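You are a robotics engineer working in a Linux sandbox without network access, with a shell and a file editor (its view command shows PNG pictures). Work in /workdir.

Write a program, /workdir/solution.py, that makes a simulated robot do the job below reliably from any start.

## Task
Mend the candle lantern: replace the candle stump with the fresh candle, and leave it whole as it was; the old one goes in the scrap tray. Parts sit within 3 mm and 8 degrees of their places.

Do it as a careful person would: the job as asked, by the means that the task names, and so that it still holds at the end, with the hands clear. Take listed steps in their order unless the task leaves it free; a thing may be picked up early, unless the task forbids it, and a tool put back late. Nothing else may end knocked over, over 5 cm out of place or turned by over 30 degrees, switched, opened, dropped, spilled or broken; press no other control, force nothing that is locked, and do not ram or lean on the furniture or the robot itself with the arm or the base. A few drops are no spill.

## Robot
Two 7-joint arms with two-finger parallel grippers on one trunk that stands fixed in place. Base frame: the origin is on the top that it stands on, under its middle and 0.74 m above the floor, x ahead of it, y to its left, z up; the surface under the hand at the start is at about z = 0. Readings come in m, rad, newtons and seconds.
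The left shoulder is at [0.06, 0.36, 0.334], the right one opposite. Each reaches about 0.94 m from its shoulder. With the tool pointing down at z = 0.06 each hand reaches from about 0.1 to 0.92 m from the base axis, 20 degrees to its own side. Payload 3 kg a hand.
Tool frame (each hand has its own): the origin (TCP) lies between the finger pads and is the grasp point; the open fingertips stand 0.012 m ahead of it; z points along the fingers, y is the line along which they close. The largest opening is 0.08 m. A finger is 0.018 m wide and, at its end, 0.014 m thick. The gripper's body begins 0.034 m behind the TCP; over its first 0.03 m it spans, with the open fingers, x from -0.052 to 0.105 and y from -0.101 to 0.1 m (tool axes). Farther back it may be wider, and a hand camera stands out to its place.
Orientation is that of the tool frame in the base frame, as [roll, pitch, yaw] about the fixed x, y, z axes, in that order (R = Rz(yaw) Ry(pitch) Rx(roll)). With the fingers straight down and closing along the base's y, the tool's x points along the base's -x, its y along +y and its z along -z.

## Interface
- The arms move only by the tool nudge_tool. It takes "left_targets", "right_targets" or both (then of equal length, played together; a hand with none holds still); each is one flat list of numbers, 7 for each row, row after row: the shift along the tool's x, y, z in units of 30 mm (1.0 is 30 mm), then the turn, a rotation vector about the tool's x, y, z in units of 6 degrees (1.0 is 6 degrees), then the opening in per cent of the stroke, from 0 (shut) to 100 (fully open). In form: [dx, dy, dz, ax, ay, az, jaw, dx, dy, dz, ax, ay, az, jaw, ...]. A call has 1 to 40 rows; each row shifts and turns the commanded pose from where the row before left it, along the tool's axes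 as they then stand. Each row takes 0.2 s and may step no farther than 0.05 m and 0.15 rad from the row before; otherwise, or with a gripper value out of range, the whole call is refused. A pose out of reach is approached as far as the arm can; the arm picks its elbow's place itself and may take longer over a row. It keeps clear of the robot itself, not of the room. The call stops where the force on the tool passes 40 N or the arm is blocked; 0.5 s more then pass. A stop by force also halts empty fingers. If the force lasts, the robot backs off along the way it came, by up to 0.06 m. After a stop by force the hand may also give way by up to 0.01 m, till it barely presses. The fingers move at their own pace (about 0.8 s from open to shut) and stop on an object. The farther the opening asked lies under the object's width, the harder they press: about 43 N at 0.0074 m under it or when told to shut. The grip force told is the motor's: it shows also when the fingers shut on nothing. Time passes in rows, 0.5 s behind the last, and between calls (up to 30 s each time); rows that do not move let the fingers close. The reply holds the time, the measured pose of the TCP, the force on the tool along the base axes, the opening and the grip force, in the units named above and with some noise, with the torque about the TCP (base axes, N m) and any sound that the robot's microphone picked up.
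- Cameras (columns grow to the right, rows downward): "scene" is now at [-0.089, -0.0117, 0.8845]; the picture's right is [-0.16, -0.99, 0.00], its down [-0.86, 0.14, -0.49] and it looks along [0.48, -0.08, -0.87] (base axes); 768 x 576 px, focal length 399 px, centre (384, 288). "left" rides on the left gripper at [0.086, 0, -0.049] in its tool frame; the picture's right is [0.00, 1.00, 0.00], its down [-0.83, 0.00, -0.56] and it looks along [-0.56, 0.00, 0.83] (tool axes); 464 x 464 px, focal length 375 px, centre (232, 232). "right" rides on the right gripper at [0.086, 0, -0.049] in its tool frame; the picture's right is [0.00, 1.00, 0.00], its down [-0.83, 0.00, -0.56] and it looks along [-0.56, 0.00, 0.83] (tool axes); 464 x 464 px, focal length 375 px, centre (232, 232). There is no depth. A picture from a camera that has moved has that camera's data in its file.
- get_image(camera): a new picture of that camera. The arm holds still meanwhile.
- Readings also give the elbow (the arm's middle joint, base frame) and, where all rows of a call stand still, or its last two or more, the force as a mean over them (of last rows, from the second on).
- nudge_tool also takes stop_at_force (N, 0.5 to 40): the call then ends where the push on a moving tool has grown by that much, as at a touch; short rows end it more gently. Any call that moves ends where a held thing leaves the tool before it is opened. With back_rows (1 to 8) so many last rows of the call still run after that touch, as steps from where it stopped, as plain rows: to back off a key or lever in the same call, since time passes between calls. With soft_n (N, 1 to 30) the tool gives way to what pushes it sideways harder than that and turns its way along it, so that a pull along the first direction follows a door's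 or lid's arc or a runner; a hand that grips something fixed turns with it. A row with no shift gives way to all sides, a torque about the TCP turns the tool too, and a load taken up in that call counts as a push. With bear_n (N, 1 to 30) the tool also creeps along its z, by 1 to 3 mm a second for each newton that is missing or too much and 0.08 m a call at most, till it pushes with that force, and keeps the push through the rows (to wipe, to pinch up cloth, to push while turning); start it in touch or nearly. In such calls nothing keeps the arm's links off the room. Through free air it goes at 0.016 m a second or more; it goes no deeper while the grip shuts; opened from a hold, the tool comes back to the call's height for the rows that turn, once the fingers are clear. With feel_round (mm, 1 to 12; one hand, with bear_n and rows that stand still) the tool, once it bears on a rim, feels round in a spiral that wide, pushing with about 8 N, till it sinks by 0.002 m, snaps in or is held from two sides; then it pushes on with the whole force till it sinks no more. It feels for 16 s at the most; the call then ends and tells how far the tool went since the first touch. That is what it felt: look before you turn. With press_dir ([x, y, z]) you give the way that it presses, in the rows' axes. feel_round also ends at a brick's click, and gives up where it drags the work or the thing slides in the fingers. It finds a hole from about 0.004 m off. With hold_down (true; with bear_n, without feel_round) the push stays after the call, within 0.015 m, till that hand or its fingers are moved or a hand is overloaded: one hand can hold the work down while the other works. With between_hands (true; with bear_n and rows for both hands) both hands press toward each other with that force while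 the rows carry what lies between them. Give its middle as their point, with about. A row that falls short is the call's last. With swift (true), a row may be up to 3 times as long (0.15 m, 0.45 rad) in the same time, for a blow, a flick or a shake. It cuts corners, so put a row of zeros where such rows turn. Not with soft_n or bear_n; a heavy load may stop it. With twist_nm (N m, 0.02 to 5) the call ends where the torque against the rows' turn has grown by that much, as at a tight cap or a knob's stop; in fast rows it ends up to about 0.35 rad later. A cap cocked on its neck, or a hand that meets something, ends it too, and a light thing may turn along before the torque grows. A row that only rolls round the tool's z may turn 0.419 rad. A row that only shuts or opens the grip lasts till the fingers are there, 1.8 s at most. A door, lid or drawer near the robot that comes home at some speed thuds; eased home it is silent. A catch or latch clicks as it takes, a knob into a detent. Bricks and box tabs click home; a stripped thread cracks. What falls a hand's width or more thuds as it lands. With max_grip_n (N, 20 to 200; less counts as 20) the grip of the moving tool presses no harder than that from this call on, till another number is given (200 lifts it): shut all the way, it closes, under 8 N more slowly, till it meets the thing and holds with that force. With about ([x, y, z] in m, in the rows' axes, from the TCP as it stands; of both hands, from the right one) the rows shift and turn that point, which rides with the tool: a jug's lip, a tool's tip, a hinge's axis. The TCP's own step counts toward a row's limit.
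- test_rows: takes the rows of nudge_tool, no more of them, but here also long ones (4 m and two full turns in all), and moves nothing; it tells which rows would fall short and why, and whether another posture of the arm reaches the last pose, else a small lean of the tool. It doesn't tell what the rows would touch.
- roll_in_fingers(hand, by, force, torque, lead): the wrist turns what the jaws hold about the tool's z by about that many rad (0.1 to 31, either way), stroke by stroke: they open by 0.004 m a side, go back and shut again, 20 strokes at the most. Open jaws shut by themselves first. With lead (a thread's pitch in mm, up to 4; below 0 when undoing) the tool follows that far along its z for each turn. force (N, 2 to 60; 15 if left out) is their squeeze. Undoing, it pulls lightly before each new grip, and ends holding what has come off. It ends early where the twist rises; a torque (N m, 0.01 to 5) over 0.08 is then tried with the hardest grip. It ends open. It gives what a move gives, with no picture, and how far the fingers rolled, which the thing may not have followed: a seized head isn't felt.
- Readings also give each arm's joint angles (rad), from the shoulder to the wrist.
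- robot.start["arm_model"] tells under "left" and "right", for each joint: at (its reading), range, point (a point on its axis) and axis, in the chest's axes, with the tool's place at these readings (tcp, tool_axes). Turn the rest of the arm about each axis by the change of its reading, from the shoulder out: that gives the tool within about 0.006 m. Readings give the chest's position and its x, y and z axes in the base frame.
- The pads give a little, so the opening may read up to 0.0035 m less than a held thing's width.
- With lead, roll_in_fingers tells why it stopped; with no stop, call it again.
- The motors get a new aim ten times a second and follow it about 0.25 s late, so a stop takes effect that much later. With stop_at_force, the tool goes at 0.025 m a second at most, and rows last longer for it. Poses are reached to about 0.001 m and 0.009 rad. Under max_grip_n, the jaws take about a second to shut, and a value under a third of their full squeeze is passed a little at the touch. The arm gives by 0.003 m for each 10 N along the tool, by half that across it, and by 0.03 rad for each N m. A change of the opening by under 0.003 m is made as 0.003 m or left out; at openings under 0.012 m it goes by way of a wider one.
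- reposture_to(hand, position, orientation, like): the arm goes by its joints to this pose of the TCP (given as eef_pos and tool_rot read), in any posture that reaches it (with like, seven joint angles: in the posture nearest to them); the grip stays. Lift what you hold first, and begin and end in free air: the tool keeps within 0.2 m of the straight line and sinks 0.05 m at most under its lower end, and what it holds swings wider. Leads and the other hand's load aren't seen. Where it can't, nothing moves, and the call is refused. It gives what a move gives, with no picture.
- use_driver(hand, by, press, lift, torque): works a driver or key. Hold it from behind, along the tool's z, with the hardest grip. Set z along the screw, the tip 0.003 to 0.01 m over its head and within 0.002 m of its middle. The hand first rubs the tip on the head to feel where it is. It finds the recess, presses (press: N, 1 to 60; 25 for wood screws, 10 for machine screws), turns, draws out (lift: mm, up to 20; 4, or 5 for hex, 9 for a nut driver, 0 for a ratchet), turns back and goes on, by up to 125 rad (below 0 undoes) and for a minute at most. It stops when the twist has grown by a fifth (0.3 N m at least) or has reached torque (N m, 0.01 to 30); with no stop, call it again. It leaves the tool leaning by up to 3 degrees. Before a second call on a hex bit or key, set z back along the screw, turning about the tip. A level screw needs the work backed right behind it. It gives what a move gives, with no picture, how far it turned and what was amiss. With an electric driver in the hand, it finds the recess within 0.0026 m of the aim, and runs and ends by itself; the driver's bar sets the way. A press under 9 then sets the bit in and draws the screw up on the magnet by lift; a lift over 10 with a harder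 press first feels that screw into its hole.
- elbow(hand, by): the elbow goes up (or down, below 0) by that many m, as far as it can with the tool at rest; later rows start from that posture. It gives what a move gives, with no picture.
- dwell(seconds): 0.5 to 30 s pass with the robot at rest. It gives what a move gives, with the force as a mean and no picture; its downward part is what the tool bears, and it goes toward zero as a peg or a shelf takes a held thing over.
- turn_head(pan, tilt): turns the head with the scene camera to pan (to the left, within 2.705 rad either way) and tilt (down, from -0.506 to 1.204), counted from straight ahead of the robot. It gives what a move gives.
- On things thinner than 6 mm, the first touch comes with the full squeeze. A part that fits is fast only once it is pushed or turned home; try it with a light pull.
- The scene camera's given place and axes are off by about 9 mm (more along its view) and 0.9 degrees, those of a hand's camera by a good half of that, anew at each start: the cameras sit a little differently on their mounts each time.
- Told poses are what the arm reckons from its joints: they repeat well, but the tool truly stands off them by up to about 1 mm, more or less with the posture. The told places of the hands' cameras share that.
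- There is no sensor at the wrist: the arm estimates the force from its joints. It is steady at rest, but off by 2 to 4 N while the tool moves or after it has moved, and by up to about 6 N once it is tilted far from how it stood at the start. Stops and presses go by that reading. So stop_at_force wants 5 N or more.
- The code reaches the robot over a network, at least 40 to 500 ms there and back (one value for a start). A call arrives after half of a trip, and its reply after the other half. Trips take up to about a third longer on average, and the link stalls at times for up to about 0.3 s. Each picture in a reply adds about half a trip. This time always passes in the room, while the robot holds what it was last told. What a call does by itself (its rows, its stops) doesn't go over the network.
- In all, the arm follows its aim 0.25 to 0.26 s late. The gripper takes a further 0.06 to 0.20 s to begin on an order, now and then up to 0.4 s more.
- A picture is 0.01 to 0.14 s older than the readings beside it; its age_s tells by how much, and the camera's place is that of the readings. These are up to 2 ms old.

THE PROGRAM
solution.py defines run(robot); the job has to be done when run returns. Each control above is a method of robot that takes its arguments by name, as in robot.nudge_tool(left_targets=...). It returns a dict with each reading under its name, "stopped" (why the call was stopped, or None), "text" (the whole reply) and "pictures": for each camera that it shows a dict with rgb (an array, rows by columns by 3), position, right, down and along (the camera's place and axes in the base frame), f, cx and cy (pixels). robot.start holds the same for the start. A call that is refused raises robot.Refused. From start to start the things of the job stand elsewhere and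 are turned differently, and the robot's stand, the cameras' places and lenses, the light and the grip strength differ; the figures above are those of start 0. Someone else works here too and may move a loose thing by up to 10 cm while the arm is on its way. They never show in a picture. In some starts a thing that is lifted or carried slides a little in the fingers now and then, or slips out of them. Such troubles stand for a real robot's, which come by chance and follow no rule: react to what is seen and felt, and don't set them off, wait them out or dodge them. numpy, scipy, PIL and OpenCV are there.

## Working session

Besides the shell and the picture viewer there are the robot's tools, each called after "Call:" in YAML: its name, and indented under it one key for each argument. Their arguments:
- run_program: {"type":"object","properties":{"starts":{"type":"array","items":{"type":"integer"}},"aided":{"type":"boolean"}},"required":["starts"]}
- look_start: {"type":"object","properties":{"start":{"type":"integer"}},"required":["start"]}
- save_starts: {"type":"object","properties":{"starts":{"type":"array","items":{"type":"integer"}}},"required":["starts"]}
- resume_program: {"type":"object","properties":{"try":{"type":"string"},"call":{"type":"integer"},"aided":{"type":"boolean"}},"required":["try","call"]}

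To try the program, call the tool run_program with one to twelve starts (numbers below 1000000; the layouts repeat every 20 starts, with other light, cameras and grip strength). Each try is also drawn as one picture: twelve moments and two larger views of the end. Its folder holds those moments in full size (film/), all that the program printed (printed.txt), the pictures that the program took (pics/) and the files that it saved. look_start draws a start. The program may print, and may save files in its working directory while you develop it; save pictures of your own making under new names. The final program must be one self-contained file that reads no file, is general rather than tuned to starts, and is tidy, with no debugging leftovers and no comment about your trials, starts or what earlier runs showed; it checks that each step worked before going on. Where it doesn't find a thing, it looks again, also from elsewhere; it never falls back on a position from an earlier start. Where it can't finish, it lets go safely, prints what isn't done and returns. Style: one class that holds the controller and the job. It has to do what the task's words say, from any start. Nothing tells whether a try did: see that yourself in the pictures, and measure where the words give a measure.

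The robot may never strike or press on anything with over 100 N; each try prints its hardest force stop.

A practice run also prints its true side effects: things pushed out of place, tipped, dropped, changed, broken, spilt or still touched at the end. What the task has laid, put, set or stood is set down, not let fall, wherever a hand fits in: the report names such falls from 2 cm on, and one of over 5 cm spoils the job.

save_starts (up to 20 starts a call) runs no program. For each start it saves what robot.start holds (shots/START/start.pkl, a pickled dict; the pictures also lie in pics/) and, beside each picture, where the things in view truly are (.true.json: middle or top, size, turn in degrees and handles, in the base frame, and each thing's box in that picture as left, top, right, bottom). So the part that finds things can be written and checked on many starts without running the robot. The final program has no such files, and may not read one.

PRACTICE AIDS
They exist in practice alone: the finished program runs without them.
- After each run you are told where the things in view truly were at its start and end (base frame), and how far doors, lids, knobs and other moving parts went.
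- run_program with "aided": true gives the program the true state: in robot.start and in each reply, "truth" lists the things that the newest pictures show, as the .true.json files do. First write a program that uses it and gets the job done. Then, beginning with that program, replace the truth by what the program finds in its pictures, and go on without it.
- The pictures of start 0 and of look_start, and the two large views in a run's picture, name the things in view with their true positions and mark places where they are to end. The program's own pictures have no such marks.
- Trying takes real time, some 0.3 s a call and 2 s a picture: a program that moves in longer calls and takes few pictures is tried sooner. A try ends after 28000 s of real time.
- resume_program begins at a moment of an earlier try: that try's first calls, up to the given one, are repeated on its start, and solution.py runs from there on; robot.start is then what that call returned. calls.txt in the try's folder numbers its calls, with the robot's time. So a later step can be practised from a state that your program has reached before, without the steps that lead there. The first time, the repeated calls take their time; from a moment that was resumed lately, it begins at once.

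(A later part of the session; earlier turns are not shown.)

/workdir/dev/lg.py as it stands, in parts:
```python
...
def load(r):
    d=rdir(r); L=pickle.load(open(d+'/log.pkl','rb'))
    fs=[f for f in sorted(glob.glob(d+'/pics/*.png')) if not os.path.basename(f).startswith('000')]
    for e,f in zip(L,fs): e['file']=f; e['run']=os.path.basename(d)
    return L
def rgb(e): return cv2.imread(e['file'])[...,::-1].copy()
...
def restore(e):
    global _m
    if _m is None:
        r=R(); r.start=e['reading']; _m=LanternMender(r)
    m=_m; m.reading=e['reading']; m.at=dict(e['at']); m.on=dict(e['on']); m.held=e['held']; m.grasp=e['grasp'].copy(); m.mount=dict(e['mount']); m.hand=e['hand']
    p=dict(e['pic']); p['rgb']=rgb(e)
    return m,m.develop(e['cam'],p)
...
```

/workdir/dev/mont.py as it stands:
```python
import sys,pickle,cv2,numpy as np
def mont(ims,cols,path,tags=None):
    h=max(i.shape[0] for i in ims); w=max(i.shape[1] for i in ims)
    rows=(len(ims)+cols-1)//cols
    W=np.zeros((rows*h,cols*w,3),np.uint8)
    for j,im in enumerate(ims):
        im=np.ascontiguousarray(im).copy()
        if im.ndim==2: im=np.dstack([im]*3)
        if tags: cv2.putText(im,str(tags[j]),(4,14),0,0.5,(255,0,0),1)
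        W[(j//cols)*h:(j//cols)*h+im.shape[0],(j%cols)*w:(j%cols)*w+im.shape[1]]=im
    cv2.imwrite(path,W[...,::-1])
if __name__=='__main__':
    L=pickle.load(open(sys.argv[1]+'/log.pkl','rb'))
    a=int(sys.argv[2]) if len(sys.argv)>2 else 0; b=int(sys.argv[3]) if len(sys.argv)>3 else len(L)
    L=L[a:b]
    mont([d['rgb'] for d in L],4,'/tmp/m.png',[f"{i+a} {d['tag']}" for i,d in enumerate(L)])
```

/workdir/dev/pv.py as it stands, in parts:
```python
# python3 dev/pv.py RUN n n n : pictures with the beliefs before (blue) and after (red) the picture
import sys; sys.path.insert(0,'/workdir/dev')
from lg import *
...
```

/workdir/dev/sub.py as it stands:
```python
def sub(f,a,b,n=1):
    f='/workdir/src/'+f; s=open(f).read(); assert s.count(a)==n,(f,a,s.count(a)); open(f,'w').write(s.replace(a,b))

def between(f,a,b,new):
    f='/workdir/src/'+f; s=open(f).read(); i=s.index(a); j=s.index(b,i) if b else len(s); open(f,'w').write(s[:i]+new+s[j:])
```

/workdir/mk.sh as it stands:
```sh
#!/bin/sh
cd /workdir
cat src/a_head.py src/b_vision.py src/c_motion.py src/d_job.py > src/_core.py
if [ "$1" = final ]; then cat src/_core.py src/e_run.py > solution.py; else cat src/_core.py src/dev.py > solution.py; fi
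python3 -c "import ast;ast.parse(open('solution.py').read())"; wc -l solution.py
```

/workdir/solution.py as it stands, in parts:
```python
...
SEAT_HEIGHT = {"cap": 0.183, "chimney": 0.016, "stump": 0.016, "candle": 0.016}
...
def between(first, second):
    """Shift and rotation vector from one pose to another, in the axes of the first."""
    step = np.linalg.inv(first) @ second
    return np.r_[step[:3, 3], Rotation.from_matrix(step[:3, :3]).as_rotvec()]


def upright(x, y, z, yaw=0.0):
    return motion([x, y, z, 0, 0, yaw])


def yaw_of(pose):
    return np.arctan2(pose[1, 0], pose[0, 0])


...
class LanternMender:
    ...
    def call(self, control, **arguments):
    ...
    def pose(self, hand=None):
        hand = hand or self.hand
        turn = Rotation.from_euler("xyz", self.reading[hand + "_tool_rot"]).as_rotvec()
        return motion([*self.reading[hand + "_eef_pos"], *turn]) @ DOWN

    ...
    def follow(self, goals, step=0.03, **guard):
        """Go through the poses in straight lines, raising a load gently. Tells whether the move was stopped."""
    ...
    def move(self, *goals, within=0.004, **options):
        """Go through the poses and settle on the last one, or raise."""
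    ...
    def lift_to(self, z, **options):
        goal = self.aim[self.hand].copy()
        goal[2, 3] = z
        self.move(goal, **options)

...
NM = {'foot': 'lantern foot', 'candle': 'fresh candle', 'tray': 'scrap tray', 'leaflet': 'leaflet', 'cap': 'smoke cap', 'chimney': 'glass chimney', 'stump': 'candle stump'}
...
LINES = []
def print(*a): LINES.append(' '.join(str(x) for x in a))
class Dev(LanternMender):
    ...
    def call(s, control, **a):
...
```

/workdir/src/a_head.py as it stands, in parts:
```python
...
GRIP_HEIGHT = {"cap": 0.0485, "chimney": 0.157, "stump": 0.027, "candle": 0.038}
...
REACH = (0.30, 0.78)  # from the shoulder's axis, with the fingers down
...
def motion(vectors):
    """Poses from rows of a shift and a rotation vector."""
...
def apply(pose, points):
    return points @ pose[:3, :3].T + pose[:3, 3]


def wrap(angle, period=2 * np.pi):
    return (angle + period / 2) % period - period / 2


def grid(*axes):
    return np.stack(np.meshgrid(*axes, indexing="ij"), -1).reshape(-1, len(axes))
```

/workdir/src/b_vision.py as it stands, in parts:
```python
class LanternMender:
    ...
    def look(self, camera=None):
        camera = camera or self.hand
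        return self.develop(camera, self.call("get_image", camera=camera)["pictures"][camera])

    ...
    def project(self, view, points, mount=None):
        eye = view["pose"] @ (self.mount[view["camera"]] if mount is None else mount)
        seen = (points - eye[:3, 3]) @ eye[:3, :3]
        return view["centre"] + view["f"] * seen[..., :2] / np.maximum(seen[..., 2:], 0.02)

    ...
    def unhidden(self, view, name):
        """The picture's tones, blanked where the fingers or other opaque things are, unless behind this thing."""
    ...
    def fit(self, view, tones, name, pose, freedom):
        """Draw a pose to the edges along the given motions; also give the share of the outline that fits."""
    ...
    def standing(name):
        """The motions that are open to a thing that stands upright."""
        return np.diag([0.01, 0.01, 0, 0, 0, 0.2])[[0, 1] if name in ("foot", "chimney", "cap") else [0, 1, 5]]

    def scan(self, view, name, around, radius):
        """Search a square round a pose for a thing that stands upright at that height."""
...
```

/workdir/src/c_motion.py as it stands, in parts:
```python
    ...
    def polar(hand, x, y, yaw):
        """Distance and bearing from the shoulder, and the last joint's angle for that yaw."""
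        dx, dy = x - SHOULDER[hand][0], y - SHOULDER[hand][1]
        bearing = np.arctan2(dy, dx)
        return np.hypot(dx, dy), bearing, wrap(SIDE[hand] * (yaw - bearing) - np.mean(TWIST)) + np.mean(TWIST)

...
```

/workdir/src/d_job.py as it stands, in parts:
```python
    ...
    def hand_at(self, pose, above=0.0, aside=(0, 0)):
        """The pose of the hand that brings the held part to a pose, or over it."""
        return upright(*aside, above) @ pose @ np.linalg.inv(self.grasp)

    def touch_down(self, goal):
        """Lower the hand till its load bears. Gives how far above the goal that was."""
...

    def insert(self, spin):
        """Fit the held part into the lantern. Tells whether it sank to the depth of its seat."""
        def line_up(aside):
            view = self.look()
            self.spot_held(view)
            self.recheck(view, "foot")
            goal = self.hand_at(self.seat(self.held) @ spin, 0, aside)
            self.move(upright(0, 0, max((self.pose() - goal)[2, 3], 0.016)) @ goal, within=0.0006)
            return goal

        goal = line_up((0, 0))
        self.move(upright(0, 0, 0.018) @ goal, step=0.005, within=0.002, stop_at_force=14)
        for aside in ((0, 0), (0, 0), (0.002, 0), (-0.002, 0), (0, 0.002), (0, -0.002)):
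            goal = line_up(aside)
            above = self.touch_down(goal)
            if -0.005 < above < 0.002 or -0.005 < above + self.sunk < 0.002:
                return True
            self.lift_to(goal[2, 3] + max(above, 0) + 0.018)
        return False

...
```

View /tmp/m.png

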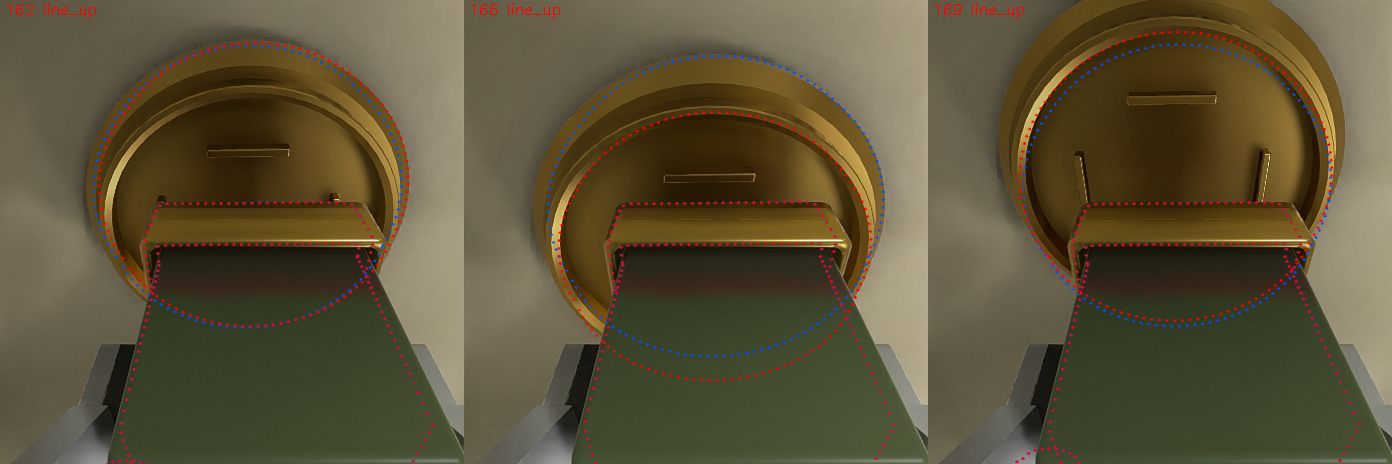

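```bash
cd /workdir; cat src/x1.py | head -30; sed -n 120,134p runs/014_start104/calls.txt | cut -c1-150
cat > src/x2.py <<'EOF'
import pickle
def run(robot):
    d = Dev(robot)
    e = [e for e in pickle.load(open('/workdir/runs/RUN/log.pkl','rb')) if e['n'] == CALL][0]
    d.at, d.on, d.held, d.grasp, d.mount, d.hand = e['at'], e['on'], e['held'], e['grasp'], e['mount'], e['hand']
    d.jaw = 0.0; d.handled = {'cap','chimney','stump','candle'}
    name = d.held
    def tr():
        T = {k: t for t in d.reading.get('truth') or [] for k, n in NM.items() if t['name'] == n and 'centre' in t}
        return {k: (T[k]['centre'], T[k]['yaw'], T[k]['tilt']) for k in ('foot', name) if k in T}
    try:
        base = upright(*d.pose()[:2, 3], SEAT_HEIGHT[name] - d.grasp[2, 3], yaw_of(d.pose()))
        for dx, dy, dyaw in OFFS:
            goal = base @ upright(dx / 1000, dy / 1000, 0, np.radians(dyaw))
            d.move(upright(0, 0, 0.016) @ goal, within=0.0006)
            d.follow([upright(0, 0, -0.004) @ goal], step=0.0015, stop_at_force=8)
            print('off', dx, dy, dyaw, 'touch', round((d.pose() - goal)[2, 3] * 1000, 1), tr())
            if (d.pose() - goal)[2, 3] > 0.002:
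                t = d.reading['time']
                r = d.call('nudge_tool', **{d.hand + '_targets': [0.0] * 7 * ROWS}, **FEEL)
                print('   feel', between(goal, d.pose()) * 1000, 'dt', round(r['time'] - t, 1), tr(), r[d.hand + '_ft_force'], {k: v for k, v in r.items() if k not in robot.start and k not in ('truth',)})
                if (dx, dy, dyaw) == OFFS[0]: print(r['text'][:1500])
                d.aim[d.hand] = d.pose()
            d.lift_to(goal[2, 3] + 0.018)
    except BaseException: print(traceback.format_exc())
    open('dev.txt', 'w').write('\n'.join(LINES) + '\n')
EOF
cat > mkx.sh <<'EOF'
#!/bin/sh
cd /workdir; ./mk.sh >/dev/null; (cat solution.py; echo "$3"; sed "s/RUN/$1/; s/CALL/$2/" src/x2.py) > /tmp/s.py; mv /tmp/s.py solution.py
EOF
chmod +x mkx.sh; ./mkx.sh 014_start104 123 "OFFS=[(0,0,0),(2,0,0),(-3,0,0),(0,3,0),(0,-3,0),(2.5,2.5,0),(0,0,3),(-2,2,-3),(0,0,6)]; ROWS=3; FEEL=dict(bear_n=10, feel_round=5)"
```

```text
np.set_printoptions(precision=3, suppress=True, linewidth=200)
def run(robot):
    m = LanternMender(robot)
    def rep(hand, x, y, z, yaw, b1=None):
        pose = upright(x, y, z, yaw); _, b, t = m.polar(hand, x, y, yaw)
        like = [float(-SIDE[hand] * b), .2, 0, 2.2, 0, .8, float(t)] if b1 is None else [float(-SIDE[hand] * b1), 0, float(-SIDE[hand] * (b - b1)), 0.9, 0, 2.3, float(t)]
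        t0 = m.reading['time']
        try: m.call('reposture_to', hand=hand, position=[x, y, z], orientation=Rotation.from_matrix((pose @ DOWN)[:3, :3]).as_euler('xyz').tolist(), like=like)
        except RuntimeError as e: print(e)
        m.aim[hand] = m.pose(hand); print('rep', hand, np.array(like), m.reading[hand + '_joint angles'], m.reading['time'] - t0)
    def test(hand, goals):
        at = m.pose(hand); rows = []
        for g in goals:
            r = between(at @ DOWN, g @ DOWN); rows += [*r[:3] / .03, *r[3:] / np.radians(6), 100]; at = g
        r = robot.test_rows(**{hand + '_targets': [float(v) for v in rows]})
        t = r['text']; return 'ok' if 'every' in t else t.split('meet')[-1][:36]
    m.swing('left', 0.21, 0.75, 0.74, 1.2); print(m.reading['left_joint angles'], m.pose('left')[:3, 3])
    m.swing('right', 0.33, -0.05, 0.35, -1.0); rep('right', 0.33, 0.05, 0.35, 1.0)
    for xy in ((0.109, 0.17), (0.194, 0.221), (0.223, 0.27)):
        rep('left', 0.21, 0.75, 0.74, 1.2, np.arctan2(xy[1] - .36, xy[0] - .06))
        for yaw in (0.5, 1.3, 2.1, 2.88):
            print(xy, yaw, [test('right', [upright(0.3, 0.05, z, yaw), upright(*xy, z, yaw)]) for z in (0.13, 0.23, 0.30, 0.36)])
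    m.look('scene')
    m.swing('right', 0.21, 0.75, 0.74, 1.2)
    m.swing('left', 0.35, 0.0, 0.35, -1); rep('left', 0.35, -0.1, 0.35, -1)
    for xy in ((0.26, -0.375), (0.176, -0.206)):
        rep('right', 0.21, -0.75, 0.74, -1.2, np.arctan2(xy[1] + .36, xy[0] - .06))
        for yaw in (-0.5, -1.3, -2.1, -2.88):
            print(xy, yaw, [test('left', [upright(0.33, -0.2, z, yaw), upright(*xy, z, yaw)]) for z in (0.03, 0.13, 0.23, 0.32, 0.36)])
120 259.2 s nudge_tool
121 260.4 s nudge_tool
122 262.2 s nudge_tool
123 262.6 s get_image
124 264.0 s nudge_tool
125 265.2 s nudge_tool
126 266.3 s nudge_tool
127 267.4 s nudge_tool
128 270.7 s nudge_tool
129 272.2 s dwell
130 274.2 s nudge_tool
131 275.6 s dwell
132 276.9 s nudge_tool
133 277.3 s get_image
134 278.8 s nudge_tool
```

Call:
resume_program:
  try: "runs/014_start104"
  call: 127
  aided: true

```text
start 104: the program ran to its end; ended at 461 s after 63 calls; force stops 0; side effects: lantern candle is still touched; picture: runs/015_start104/film.png
truly, at the start (base frame, m): lantern foot middle [0.37, -0.111, 0.013], turned -42.0 degrees; fresh candle middle [0.337, 0.09, 0.032], turned 134.0 degrees; glass chimney middle [0.37, -0.111, 0.104], turned -42.0 degrees; smoke cap middle [0.37, -0.111, 0.209], turned -42.0 degrees; candle stump middle [0.37, -0.111, 0.045], turned -42.0 degrees; scrap tray top [0.31, -0.41, 0.004], turned -90.0 degrees; leaflet middle [0.617, 0.0, 0.133], turned -100.0 degrees
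truly, at the end (base frame, m): lantern foot middle [0.367, -0.106, 0.013], turned -43.0 degrees; glass chimney middle [0.449, 0.283, 0.088], turned -42.0 degrees; smoke cap middle [0.19, -0.118, 0.026], turned -42.0 degrees; candle stump middle [0.312, -0.373, 0.033], turned -136.0 degrees; scrap tray top [0.31, -0.41, 0.004], turned -90.0 degrees; leaflet middle [0.617, 0.0, 0.133], turned -100.0 degrees; scrap tray middle [0.31, -0.41, 0.013], turned -90.0 degrees
```

```bash
cd /workdir; cut -c1-420 runs/015_start104/dev.txt
```

```text
off 0 0 0 touch 5.2 {'foot': ([0.37, -0.111, 0.013], -42.0, 0), 'candle': ([0.371, -0.109, 0.053], 138.0, 0)}
   [4] t=283.8 STOP stopped in row 3 (left hand): it sank and bears again, or is held from two sides; the comm z 0.054 gap 0.0498
   [4] !!! TRUE MOVE foot [ 370. -111.   13.] -> [ 368. -108.   13.] yaw 0 tilt 0 0 hand [ 367.3 -108.4   54. ] gap 0.0498
   feel [-4.1 -1.5  0.1  0.4 -4.  -3. ] dt 10.5 {'foot': ([0.368, -0.108, 0.013], -42.0, 0), 'candle': ([0.367, -0.108, 0.048], 138.0, 0)} [0.6, -0.5, -2.3] {'left_mean force': [0.2, -0.59, 5.26], 'right_mean force': [-0.54, -0.15, -0.46], 'the left tool went since the first touch': [-0.0037, 0.0014, -0.0049], 'stopped in row 3 (left hand)': 'it sank and bears again, or is held from two sides; the commanded pose is n
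time: 283.8
left_eef_pos: [0.3673, -0.1084, 0.054]
left_tool_rot: [-3.142, 0.004, 2.414]
left_ft_force: [0.6, -0.5, -2.3]
left_mean force: [0.2, -0.59, 5.26]
left_ft_torque: [-0.08, -0.05, -0.15]
left_finger_gap: 0.0498
left_grip_force: 27.1
left_joint angles: [0.545, 0.567, 0.414, 2.149, -0.463, 0.506, 0.579]
left_elbow: [0.243, 0.211, 0.5601]
right_eef_pos: [0.2316, -0.7288, 0.7401]
right_tool_rot: [-3.138, 0.002, 2.042]
right_ft_force: [-0.6, -0.2, -0.5]
right_mean force: [-0.54, -0.15, -0.46]
right_ft_torque: [0.01, -0.18, 0.05]
right_finger_gap: 0.0799
right_grip_force: 0.1
right_joint angles: [0.115, -0.194, -0.983, 1.03, -0.206, 2.21, 0.117]
right_elbow: [0.052, -0.43, 0.6529]
left joints allow a turn about the tool's z of: [4.538, -2.443]
the left tool went since the first touch: [-0.0037, 0.0014, -0.0049]
chest position: [0.0002, -0.0001, 0.3341]
chest axes: [[1.0, 0.0, 0.0], [0.0, 1.0, 0.0], [0.0, 0.0, 1.0]]
head pan, tilt: [0.0, 1.1]
stopped in row 3 (left hand): it sank and bears again, or is held from two sides; the commanded pose is now the measured one
off 2 0 0 touch 5.0 {'foot': ([0.368, -0.108, 0.013], -42.0, 0), 'candle': ([0.372, -0.111, 0.053], 139.0, 0)}
   [12] t=300.3 STOP stopped in row 3 (left hand): it sank and bears again, or is held from two sides; the comm z 0.0592 gap 0.0498
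   feel [-2.  -1.7  5.3  8.6  2.   7. ] dt 6.1 {'foot': ([0.368, -0.108, 0.013], -42.0, 0), 'candle': ([0.37, -0.111, 0.053], 139.0, 1)} [0.6, -0.3, -2.9] {'left_mean force': [-1.07, 1.28, 5.61], 'right_mean force': [-0.73, -0.26, -0.56], 'the left tool went since the first touch': [-0.0027, -0.0001, 0.0002], 'stopped in row 3 (left hand)': 'it sank and bears again, or is held from two sides; the commanded pose is no
off -3 0 0 touch 4.9 {'foot': ([0.368, -0.108, 0.013], -42.0, 0), 'candle': ([0.369, -0.108, 0.053], 138.0, 0)}
   [18] t=317.5 STOP stopped in row 3 (left hand): it sank and bears again, or is held from two sides; the comm z 0.0539 gap 0.0498
   feel [-0.3 -0.6 -0.  -0.6 10.  -1. ] dt 9.1 {'foot': ([0.367, -0.108, 0.013], -42.0, 0), 'candle': ([0.368, -0.108, 0.048], 138.0, 1)} [1.7, 2.4, 0.0] {'left_mean force': [0.34, 1.12, 6.02], 'right_mean force': [-0.1, -0.43, -0.63], 'the left tool went since the first touch': [-0.0005, -0.0001, -0.0047], 'stopped in row 3 (left hand)': 'it sank and bears again, or is held from two sides; the commanded pose is now 
off 0 3 0 touch 4.9 {'foot': ([0.367, -0.108, 0.013], -42.0, 0), 'candle': ([0.373, -0.108, 0.053], 138.0, 0)}
   [23] t=335.5 STOP stopped in row 3 (left hand): it sank and bears again, or is held from two sides; the comm z 0.0538 gap 0.0498
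   [23] !!! TRUE MOVE foot [ 367. -108.   13.] -> [ 369. -105.   13.] yaw 0 tilt 0 0 hand [ 370.3 -105.3   53.8] gap 0.0498
   feel [ -3.9  -0.1  -0.1  -1.5   9.  -12. ] dt 10.6 {'foot': ([0.369, -0.105, 0.013], -42.0, 0), 'candle': ([0.37, -0.105, 0.048], 138.0, 0)} [0.6, 1.5, -3.2] {'left_mean force': [-1.09, 1.46, 5.53], 'right_mean force': [-0.12, -0.5, -0.57], 'the left tool went since the first touch': [-0.0027, 0.0027, -0.0049], 'stopped in row 3 (left hand)': 'it sank and bears again, or is held from two sides; the commanded pose 
off 0 -3 0 touch 4.9 {'foot': ([0.369, -0.105, 0.013], -42.0, 0), 'candle': ([0.368, -0.112, 0.053], 139.0, 0)}
   feel [-11.1  -0.3   5.   -0.6  -3.   -0. ] dt 13.0 {'foot': ([0.37, -0.106, 0.013], -42.0, 0), 'candle': ([0.36, -0.105, 0.053], 139.0, 0)} [4.4, -7.7, 4.4] {'left_mean force': [0.72, 1.18, 4.87], 'right_mean force': [-0.28, -0.51, -0.2], 'the left tool went since the first touch': [-0.0081, 0.007, 0.0]}
off 2.5 2.5 0 touch 5.1 {'foot': ([0.369, -0.105, 0.013], -43.0, 0), 'candle': ([0.374, -0.109, 0.054], 139.0, 0)}
   [37] !!! TRUE MOVE foot [ 369. -105.   13.] -> [ 366. -104.   13.] yaw 1 tilt 0 0 hand [ 368.6 -101.8   58.2] gap 0.0498
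   feel [-10.    1.9   4.3  19.6   0.1  14. ] dt 16.3 {'foot': ([0.366, -0.104, 0.013], -42.0, 0), 'candle': ([0.368, -0.101, 0.052], 139.0, 1)} [-1.9, 1.5, 9.4] {'left_mean force': [0.13, 0.62, 4.69], 'right_mean force': [-0.17, -0.61, 0.03], 'the left tool went since the first touch': [-0.0056, 0.0077, -0.0006]}
off 0 0 3 touch 4.9 {'foot': ([0.366, -0.104, 0.013], -42.0, 0), 'candle': ([0.371, -0.109, 0.053], 142.0, 0)}
   [46] t=403.0 STOP stopped in row 3 (left hand): it sank and bears again, or is held from two sides; the comm z 0.0586 gap 0.0498
   feel [ 0.9  1.6  4.7  8.6 -9.   6.7] dt 6.9 {'foot': ([0.365, -0.105, 0.013], -42.0, 0), 'candle': ([0.373, -0.109, 0.053], 142.0, 1)} [0.9, -0.2, -3.0] {'left_mean force': [0.99, 1.81, 4.46], 'right_mean force': [-0.11, -0.71, 0.19], 'the left tool went since the first touch': [0.0019, 0.0, 0.0001], 'stopped in row 3 (left hand)': 'it sank and bears again, or is held from two sides; the commanded pose is now the 
off -2 2 -3 touch 4.6 {'foot': ([0.365, -0.105, 0.013], -42.0, 0), 'candle': ([0.371, -0.107, 0.053], 136.0, 0)}
   [52] !!! TRUE MOVE foot [ 365. -105.   13.] -> [ 362. -106.   13.] yaw -1 tilt 0 0 hand [ 363.  -107.5   57.2] gap 0.0498
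   feel [ -5.6  -5.9   3.3  -1.5 -10.   26.4] dt 17.5 {'foot': ([0.362, -0.106, 0.013], -43.0, 0), 'candle': ([0.363, -0.107, 0.052], 137.0, 2)} [-1.1, 2.6, 7.9] {'left_mean force': [0.76, 1.15, 5.16], 'right_mean force': [-0.25, -0.74, 0.04], 'the left tool went since the first touch': [-0.008, 0.0001, -0.0012]}
off 0 0 6 touch 5.4 {'foot': ([0.362, -0.106, 0.013], -43.0, 0), 'candle': ([0.371, -0.11, 0.054], 145.0, 2)}
   [61] !!! TRUE MOVE foot [ 362. -106.   13.] -> [ 367. -107.   13.] yaw 0 tilt 0 0 hand [ 374.2 -102.1   58.3] gap 0.0498
   feel [ -2.2   8.1   4.4  12.7   7.9 -18.8] dt 17.5 {'foot': ([0.367, -0.107, 0.013], -43.0, 0), 'candle': ([0.374, -0.102, 0.053], 143.0, 1)} [-9.6, 4.7, 6.6] {'left_mean force': [-0.67, 0.8, 5.13], 'right_mean force': [-0.36, -0.86, -0.19], 'the left tool went since the first touch': [0.0031, 0.008, -0.0005]}
```

```bash
cd /workdir; python3 - <<'EOF'
import sys; sys.path.insert(0,'dev')
from lg import *
L=load('runs/014_start105')
ims=[];lab=[]
for e in L:
    if e['n'] in (108,114):
        m,v=restore(e); im=rgb(e)
        t=e['truth']['foot']; 
        m.mount['right']=np.eye(4)
        p0=upright(t['centre'][0],t['centre'][1],0,np.radians(t['yaw']))
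        pose,sh=m.scan(v,'foot',p0,0.03)
        loose = np.vstack([m.standing('foot'), [0, 0, 0.01, 0, 0, 0]])
        pose,sh=m.fit(v,m.unhidden(v,'foot'),'foot',pose,loose)
        for z in (0.021,):
            ax=np.arange(-660,661,2)*0.0001
            pts=grid(ax,ax,[z]).reshape(len(ax),len(ax),3)
            px=m.project(v,apply(pose,pts)).astype(np.float32)
            r=cv2.remap(im,px[...,0],px[...,1],cv2.INTER_CUBIC)
            r=(255*(r/255.)**0.7).astype(np.uint8)
            for q in (30,):
                for s in (-1,1):
                    c=int(330+s*q*5)
                    r[c,::6]=(255,0,0); r[::6,c]=(255,0,0)
            for a in np.arange(0,360,2):
                for R_ in (50,53.4): r[int(330.5+R_*5*np.sin(np.radians(a))),int(330.5+R_*5*np.cos(np.radians(a)))]=(0,255,255)
            ims.append(r); lab.append(f"{e['n']} z={z} cam {(np.linalg.inv(pose)@v['pose'])[:3,3]}")
mont(ims,2,'/tmp/m.png',lab)
EOF
```

```text
(no output)
```

View /tmp/m.png

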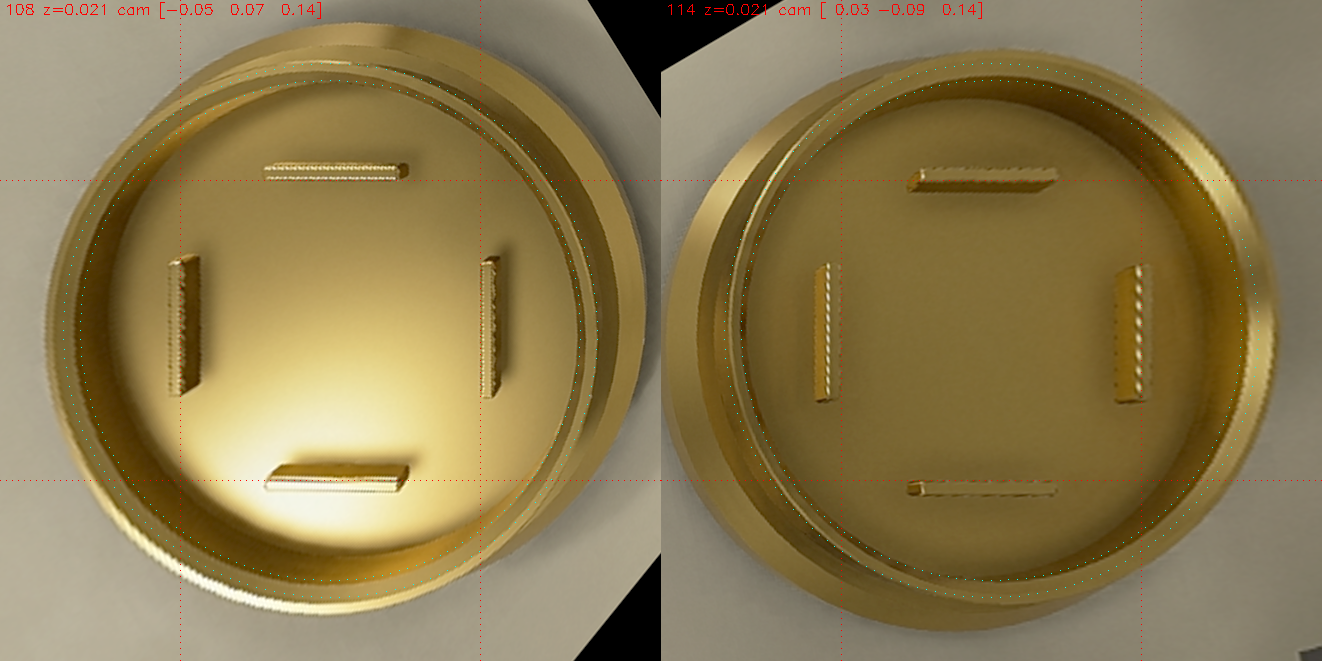

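```bash
cd /workdir; cat > src/x2.py <<'EOF'
import pickle
def run(robot):
    d = Dev(robot)
    e = [e for e in pickle.load(open('/workdir/runs/RUN/log.pkl','rb')) if e['n'] == CALL][0]
    d.at, d.on, d.held, d.grasp, d.mount, d.hand = e['at'], e['on'], e['held'], e['grasp'], e['mount'], e['hand']
    d.jaw = 0.0; d.handled = {'cap','chimney','stump','candle'}
    name = d.held
    np.set_printoptions(precision=2)
    def tr():
        T = {k: t for t in d.reading.get('truth') or [] for k, n in NM.items() if t['name'] == n and 'centre' in t}
        return {k: (T[k]['centre'], T[k]['yaw'], T[k]['tilt']) for k in ('foot', name) if k in T}
    def ft():
        R = d.pose()[:3, :3].T
        return np.r_[R @ d.reading[d.hand + '_ft_force'], R @ d.reading[d.hand + '_ft_torque']]
    try:
        base = upright(*d.pose()[:2, 3], SEAT_HEIGHT[name] - d.grasp[2, 3], yaw_of(d.pose())) @ upright(*BASE, 0)
        for dx, dy, dyaw in OFFS:
            goal = base @ upright(dx / 1000, dy / 1000, 0, np.radians(dyaw))
            d.move(upright(0, 0, 0.016) @ goal, within=0.0006)
            d.move(upright(0, 0, 0.008) @ goal, within=0.0004, step=0.002)
            f0, p0 = ft(), d.pose()
            st = d.follow([upright(0, 0, -0.001) @ goal], step=0.0015)
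            f1, p1 = ft(), d.pose()
            df = f1 - f0
            print('off', dx, dy, dyaw, 'before', between(goal, p0) * 1000, 'after', between(goal, p1) * 1000, 'df', df, 'lever', np.array([-df[4], df[3]]) / df[2] * 1000, tr()['foot'][0], tr()[name][2])
            if p1[2, 3] - goal[2, 3] < 0.002: d.look()
            d.aim[d.hand] = d.pose()
            d.lift_to(goal[2, 3] + 0.016)
    except BaseException: print(traceback.format_exc())
    open('dev.txt', 'w').write('\n'.join(LINES) + '\n')
    pickle.dump(d.log, open('log.pkl', 'wb'))
EOF
./mkx.sh 014_start104 123 "BASE=(-0.0005,0.0012); OFFS=[(0,0,0),(2.5,0,0),(-2.5,0,0),(0,2.5,0),(0,-2.5,0),(2.5,2.5,0),(-2.5,2.5,0),(0,0,5),(0,0,-5),(1.5,0,0),(1,0,0),(.5,0,0),(-.5,0,0),(-1,0,0),(-1.5,0,0),(0,1.5,0),(0,1,0),(0,.5,0),(0,-.5,0),(0,-1,0),(0,-1.5,0)]"
```

```text
(no output)
```

Call:
resume_program:
  try: "runs/014_start104"
  call: 127
  aided: true

```text
start 104: the program ran to its end; ended at 533 s after 192 calls; force stops 0; side effects: lantern candle is still touched; picture: runs/016_start104/film.png
truly, at the start (base frame, m): lantern foot middle [0.37, -0.111, 0.013], turned -42.0 degrees; fresh candle middle [0.337, 0.09, 0.032], turned 134.0 degrees; glass chimney middle [0.37, -0.111, 0.104], turned -42.0 degrees; smoke cap middle [0.37, -0.111, 0.209], turned -42.0 degrees; candle stump middle [0.37, -0.111, 0.045], turned -42.0 degrees; scrap tray top [0.31, -0.41, 0.004], turned -90.0 degrees; leaflet middle [0.617, 0.0, 0.133], turned -100.0 degrees
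truly, at the end (base frame, m): lantern foot middle [0.371, -0.111, 0.013], turned -42.0 degrees; fresh candle middle [0.371, -0.11, 0.065], turned 139.0 degrees; glass chimney middle [0.449, 0.283, 0.088], turned -42.0 degrees; smoke cap middle [0.19, -0.118, 0.026], turned -42.0 degrees; candle stump middle [0.312, -0.373, 0.033], turned -136.0 degrees; scrap tray top [0.31, -0.41, 0.004], turned -90.0 degrees; leaflet middle [0.617, 0.0, 0.133], turned -100.0 degrees; scrap tray middle [0.31, -0.41, 0.013], turned -90.0 degrees
```

```bash
cd /workdir; cut -c1-250 runs/016_start104/dev.txt | sed 's/  */ /g'
```

```text
off 0 0 0 before [ 0.11 0.59 7.6 5.6 5. -1.01] after [ 0.48 -0.42 4.5 13.59 -0. -0. ] df [-4.14 2.26 13.76 0.41 0.13 0.24] lever [-9.19 29.86] [0.37, -0.111, 0.013] 1
off 2.5 0 0 before [ 0.18 -0.34 8.3 0.59 0. 7. ] after [ 0.27 0.01 5.1 1.6 -4. 2. ] df [-6.13 0.84 14.32 0.02 0.01 0.08] lever [-0.41 1.48] [0.37, -0.111, 0.013] 0
off -2.5 0 0 before [-0.43 0.57 7.8 -1.6 3. 2. ] after [0.39 0.09 5. 5.59 7.01 1.98] df [-4.63 2.19 13.85 0.07 0.17 0.06] lever [-11.98 4.83] [0.37, -0.111, 0.013] 1
off 0 2.5 0 before [ 0.11 0.36 8.1 -1.58 3.01 -7. ] after [ 0.27 -0.43 5. 3.59 3. -0.01] df [-4.69 1.67 14.78 0.17 0.04 0.18] lever [-2.68 11.23] [0.371, -0.111, 0.013] 0
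 [46] !!! TRUE SLIDE candle [-0.7 0.19 -6. ] -> [-0.65 0.47 -5.3 ] yaw -1 tilt 0 3 hand [ 371.2 -111.8 57.3] gap 0.0498
off 0 -2.5 0 before [ 0.22 0.25 8.1 -1.59 -0. -0. ] after [ 1.62 -0.11 3.4 -0.59 5. 0. ] df [ 0.11 1.33 10. -0.27 0.48 -0.04] lever [-48.4 -26.81] [0.371, -0.111, 0.013] 3
off 2.5 2.5 0 before [ 0.51 0.26 8.2 -1.59 -0. -0. ] after [ 0.64 0.11 5.2 6.59 -5. 0.02] df [-3.36 -1.36 12.82 0.41 0.14 0.02] lever [-11.31 31.61] [0.371, -0.111, 0.013] 2
off -2.5 2.5 0 before [-0.05 -0.26 8. 0.58 4. 5. ] after [-0.19 -0.25 5.2 8.6 -6.99 2.03] df [-4.75 -1.21 14.93 0.49 0.06 0.16] lever [-4.09 32.97] [0.371, -0.111, 0.013] 2
off 0 0 5 before [-0.14 -0.02 8. 1.59 -3. -1.26] after [ 0.46 -0.82 5.2 12.62 -6.96 6.78] df [-7.03 0.27 15.84 0.46 0.08 0.28] lever [-5.15 29.34] [0.371, -0.111, 0.013] 2
off 0 0 -5 before [ 0.15 -0.17 7.9 -3.6 -2.99 -4.74] after [ 0.52 -0.66 5.1 8.59 -5. 0.29] df [-5.24 -0.12 13.02 0.48 -0.07 -0.08] lever [ 5.59 37.11] [0.371, -0.111, 0.013] 2
off 1.5 0 0 before [-0.01 -0.06 7.8 3.59 4. -0.01] after [ 0.19 -0.28 5. 10.6 -4.98 4.03] df [-4.63 2.13 13.19 0.32 0.03 0.13] lever [-2.31 24.34] [0.371, -0.111, 0.013] 2
off 1 0 0 before [ 0.42 -0.12 8.7 -1.59 -2. -0. ] after [ 0.12 -0.39 5.1 8.6 -6.99 2.03] df [-3.08 -0.44 12.41 0.22 -0.05 0.28] lever [ 3.86 17.55] [0.371, -0.111, 0.013] 2
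off 0.5 0 0 before [-0.1 -0.49 8.1 5.59 4. -0.01] after [-0.26 -0.76 5. 11.59 -0.01 -2. ] df [-5.93 1.84 13.68 0.38 -0.01 0.02] lever [ 0.59 27.93] [0.371, -0.111, 0.013] 3
off -0.5 0 0 before [ 0.02 0.21 8.2 1.59 -2. 0. ] after [-0.01 -0.36 5. 6.59 -1.99 2.01] df [-3.91 -1.67 11.42 0.25 -0.19 -0.03] lever [16.92 21.9 ] [0.371, -0.111, 0.013] 2
off -1 0 0 before [ 0.67 0.34 8.2 -3.6 5. 2.01] after [-0.36 -0.31 5.2 8.59 -7. -0.97] df [-4.56 -0.27 13.12 0.48 -0.09 0.04] lever [ 6.62 36.24] [0.371, -0.111, 0.013] 2
off -1.5 0 0 before [ 0.26 0.46 7.9 -3.59 -4. -1.01] after [ 0.8 0.01 5.2 5.6 -4.99 2.01] df [-6.77 -0.5 14.43 0.28 -0.24 0.18] lever [16.37 19.16] [0.371, -0.111, 0.013] 2
off 0 1.5 0 before [-0.14 0.74 8.3 1.59 0. -0. ] after [ 0.26 -0.77 4.9 13.6 -3.97 4.03] df [-4.04 1.62 12.78 0.28 -0.11 0.19] lever [ 8.96 21.62] [0.371, -0.111, 0.013] 2
off 0 1 0 before [-0.64 -0.01 8.1 -1.59 -3. 1. ] after [-0.67 -0.43 4.9 12.61 -6.97 4.04] df [-5.24 0.92 15.32 0.39 0.07 0.13] lever [-4.86 25.3 ] [0.371, -0.111, 0.013] 2
off 0 0.5 0 before [ 0.65 -0.36 8.3 0.59 0. 2. ] after [ 0.79 -0.37 5.1 8.59 -5.01 -1.98] df [-5.81 1.57 12.61 0.51 -0.06 0.18] lever [ 4.64 40.14] [0.371, -0.111, 0.013] 2
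off 0 -0.5 0 before [ 0.07 0.39 8.3 -5.6 -1.98 -7.01] after [ 0.49 -0.84 4.9 12.58 -10.02 -2.94] df [-3.9 -0.51 12.54 0.44 -0.15 0.02] lever [11.64 34.88] [0.371, -0.111, 0.013] 2
off 0 -1 0 before [-0.01 -0.38 8. 0.59 2. 2. ] after [ 0.27 -0.54 4.9 8.59 -14. -0.94] df [-3.28 -1.75 13.87 0.58 0.01 0.2 ] lever [-0.55 42.01] [0.371, -0.111, 0.013] 2
off 0 -1.5 0 before [ 0.28 0.1 8.2 -0.59 -3. -1. ] after [ 0.75 -0.28 5.1 6.62 -4.96 11.02] df [-4.45 -0.8 15.02 0.32 -0.03 0.23] lever [ 1.91 21.2 ] [0.371, -0.111, 0.013] 2
```

```bash
cd /workdir; cat > /tmp/e2.py <<'EOF'
import sys; sys.path.insert(0,'/workdir/dev')
from sub import *
sub('d_job.py','''    def insert(self, spin):''','''    def corner_first(self, seat):
        """Dip a corner of the held pan between the ribs, draw it against them so that the foot lines up with it,
        and level it there. Gives the seat's new pose."""
        distance, bearing, _ = self.polar(self.hand, *seat[:2, 3], 0)
        heading = bearing + np.pi * (distance > np.mean(REACH)) - yaw_of(seat)
        heading -= wrap(heading - np.pi / 4, np.pi / 2)
        x, y = np.cos(heading), np.sin(heading)
        stances = [self.hand_at(seat @ motion([ahead * x, ahead * y, z, -tilt * y, tilt * x, 0]))
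                   for ahead, z, tilt in ((-0.0035, 0.014, 0.105), (-0.0035, 0.006, 0.105), (0.0035, 0.006, 0.105),
                                          (0.0035, 0.0045, 0.06), (0.0035, 0.003, 0.02), (0.0035, 0.002, 0))]
        self.move(stances[0], step=0.003, within=0.001)
        self.follow(stances[1:2], step=0.002)
        self.follow(stances[2:], step=0.001)
        return seat @ upright(0.0035 * x, 0.0035 * y, 0)

    def insert(self, spin):''')
EOF
python3 /tmp/e2.py; cat > src/x2.py <<'EOF'
import pickle
def run(robot):
    d = Dev(robot)
    e = [e for e in pickle.load(open('/workdir/runs/RUN/log.pkl','rb')) if e['n'] == CALL][0]
    d.at, d.on, d.held, d.grasp, d.mount, d.hand = e['at'], e['on'], e['held'], e['grasp'], e['mount'], e['hand']
    d.jaw = 0.0; d.handled = {'cap','chimney','stump','candle'}
    name = d.held
    np.set_printoptions(precision=1)
    def tr():
        T = {k: t for t in d.reading.get('truth') or [] for k, n in NM.items() if t['name'] == n and 'centre' in t}
        return {k: (T[k]['centre'], T[k]['yaw'], T[k]['tilt']) for k in ('foot', name) if k in T}
    try:
        d.grasp[1, 3] += 0.0012
        for dx, dy, dyaw in OFFS:
            d.move(upright(0, 0, SEAT_HEIGHT[name] + GRIP_HEIGHT[name] + 0.018 - d.pose()[2, 3]) @ d.aim[d.hand])
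            d.look()
            f = tr()['foot']
            yaw = yaw_of(d.at[name]); yaw -= wrap(yaw - np.radians(f[1]), np.pi / 2)
            seat = upright(*f[0][:2], 0.016, yaw) @ upright(dx / 1000, dy / 1000, 0, np.radians(dyaw))
            seat = d.corner_first(seat)
            above = d.touch_down(d.hand_at(seat))
            print('off', dx, dy, dyaw, 'above', round(above * 1000, 1), f, tr())
    except BaseException: print(traceback.format_exc())
    open('dev.txt', 'w').write('\n'.join(LINES) + '\n')
    pickle.dump(d.log, open('log.pkl', 'wb'))
EOF
./mkx.sh 014_start104 123 "OFFS=[(0,0,0),(2,0,0),(-2,0,0),(0,2,0),(0,-2,0),(2,2,0),(-2,2,0),(2,-2,0),(-2,-2,0),(0,0,4),(0,0,-4),(1,1,6),(-1,-1,-6),(3,0,0),(-3,0,0),(0,3,0),(0,-3,0)]"
```

```text
(no output)
```

Call:
resume_program:
  try: "runs/014_start104"
  call: 127
  aided: true

```text
start 104: the program ran to its end; ended at 543 s after 157 calls; force stops 0; side effects: lantern candle is still touched; picture: runs/017_start104/film.png
truly, at the start (base frame, m): lantern foot middle [0.37, -0.111, 0.013], turned -42.0 degrees; fresh candle middle [0.337, 0.09, 0.032], turned 134.0 degrees; glass chimney middle [0.37, -0.111, 0.104], turned -42.0 degrees; smoke cap middle [0.37, -0.111, 0.209], turned -42.0 degrees; candle stump middle [0.37, -0.111, 0.045], turned -42.0 degrees; scrap tray top [0.31, -0.41, 0.004], turned -90.0 degrees; leaflet middle [0.617, 0.0, 0.133], turned -100.0 degrees
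truly, at the end (base frame, m): lantern foot middle [0.371, -0.097, 0.013], turned -38.0 degrees; fresh candle middle [0.371, -0.097, 0.051], turned 142.0 degrees; glass chimney middle [0.449, 0.283, 0.088], turned -42.0 degrees; smoke cap middle [0.19, -0.118, 0.026], turned -42.0 degrees; candle stump middle [0.312, -0.373, 0.033], turned -136.0 degrees; scrap tray top [0.31, -0.41, 0.004], turned -90.0 degrees; leaflet middle [0.617, 0.0, 0.133], turned -100.0 degrees; scrap tray middle [0.31, -0.41, 0.013], turned -90.0 degrees
```

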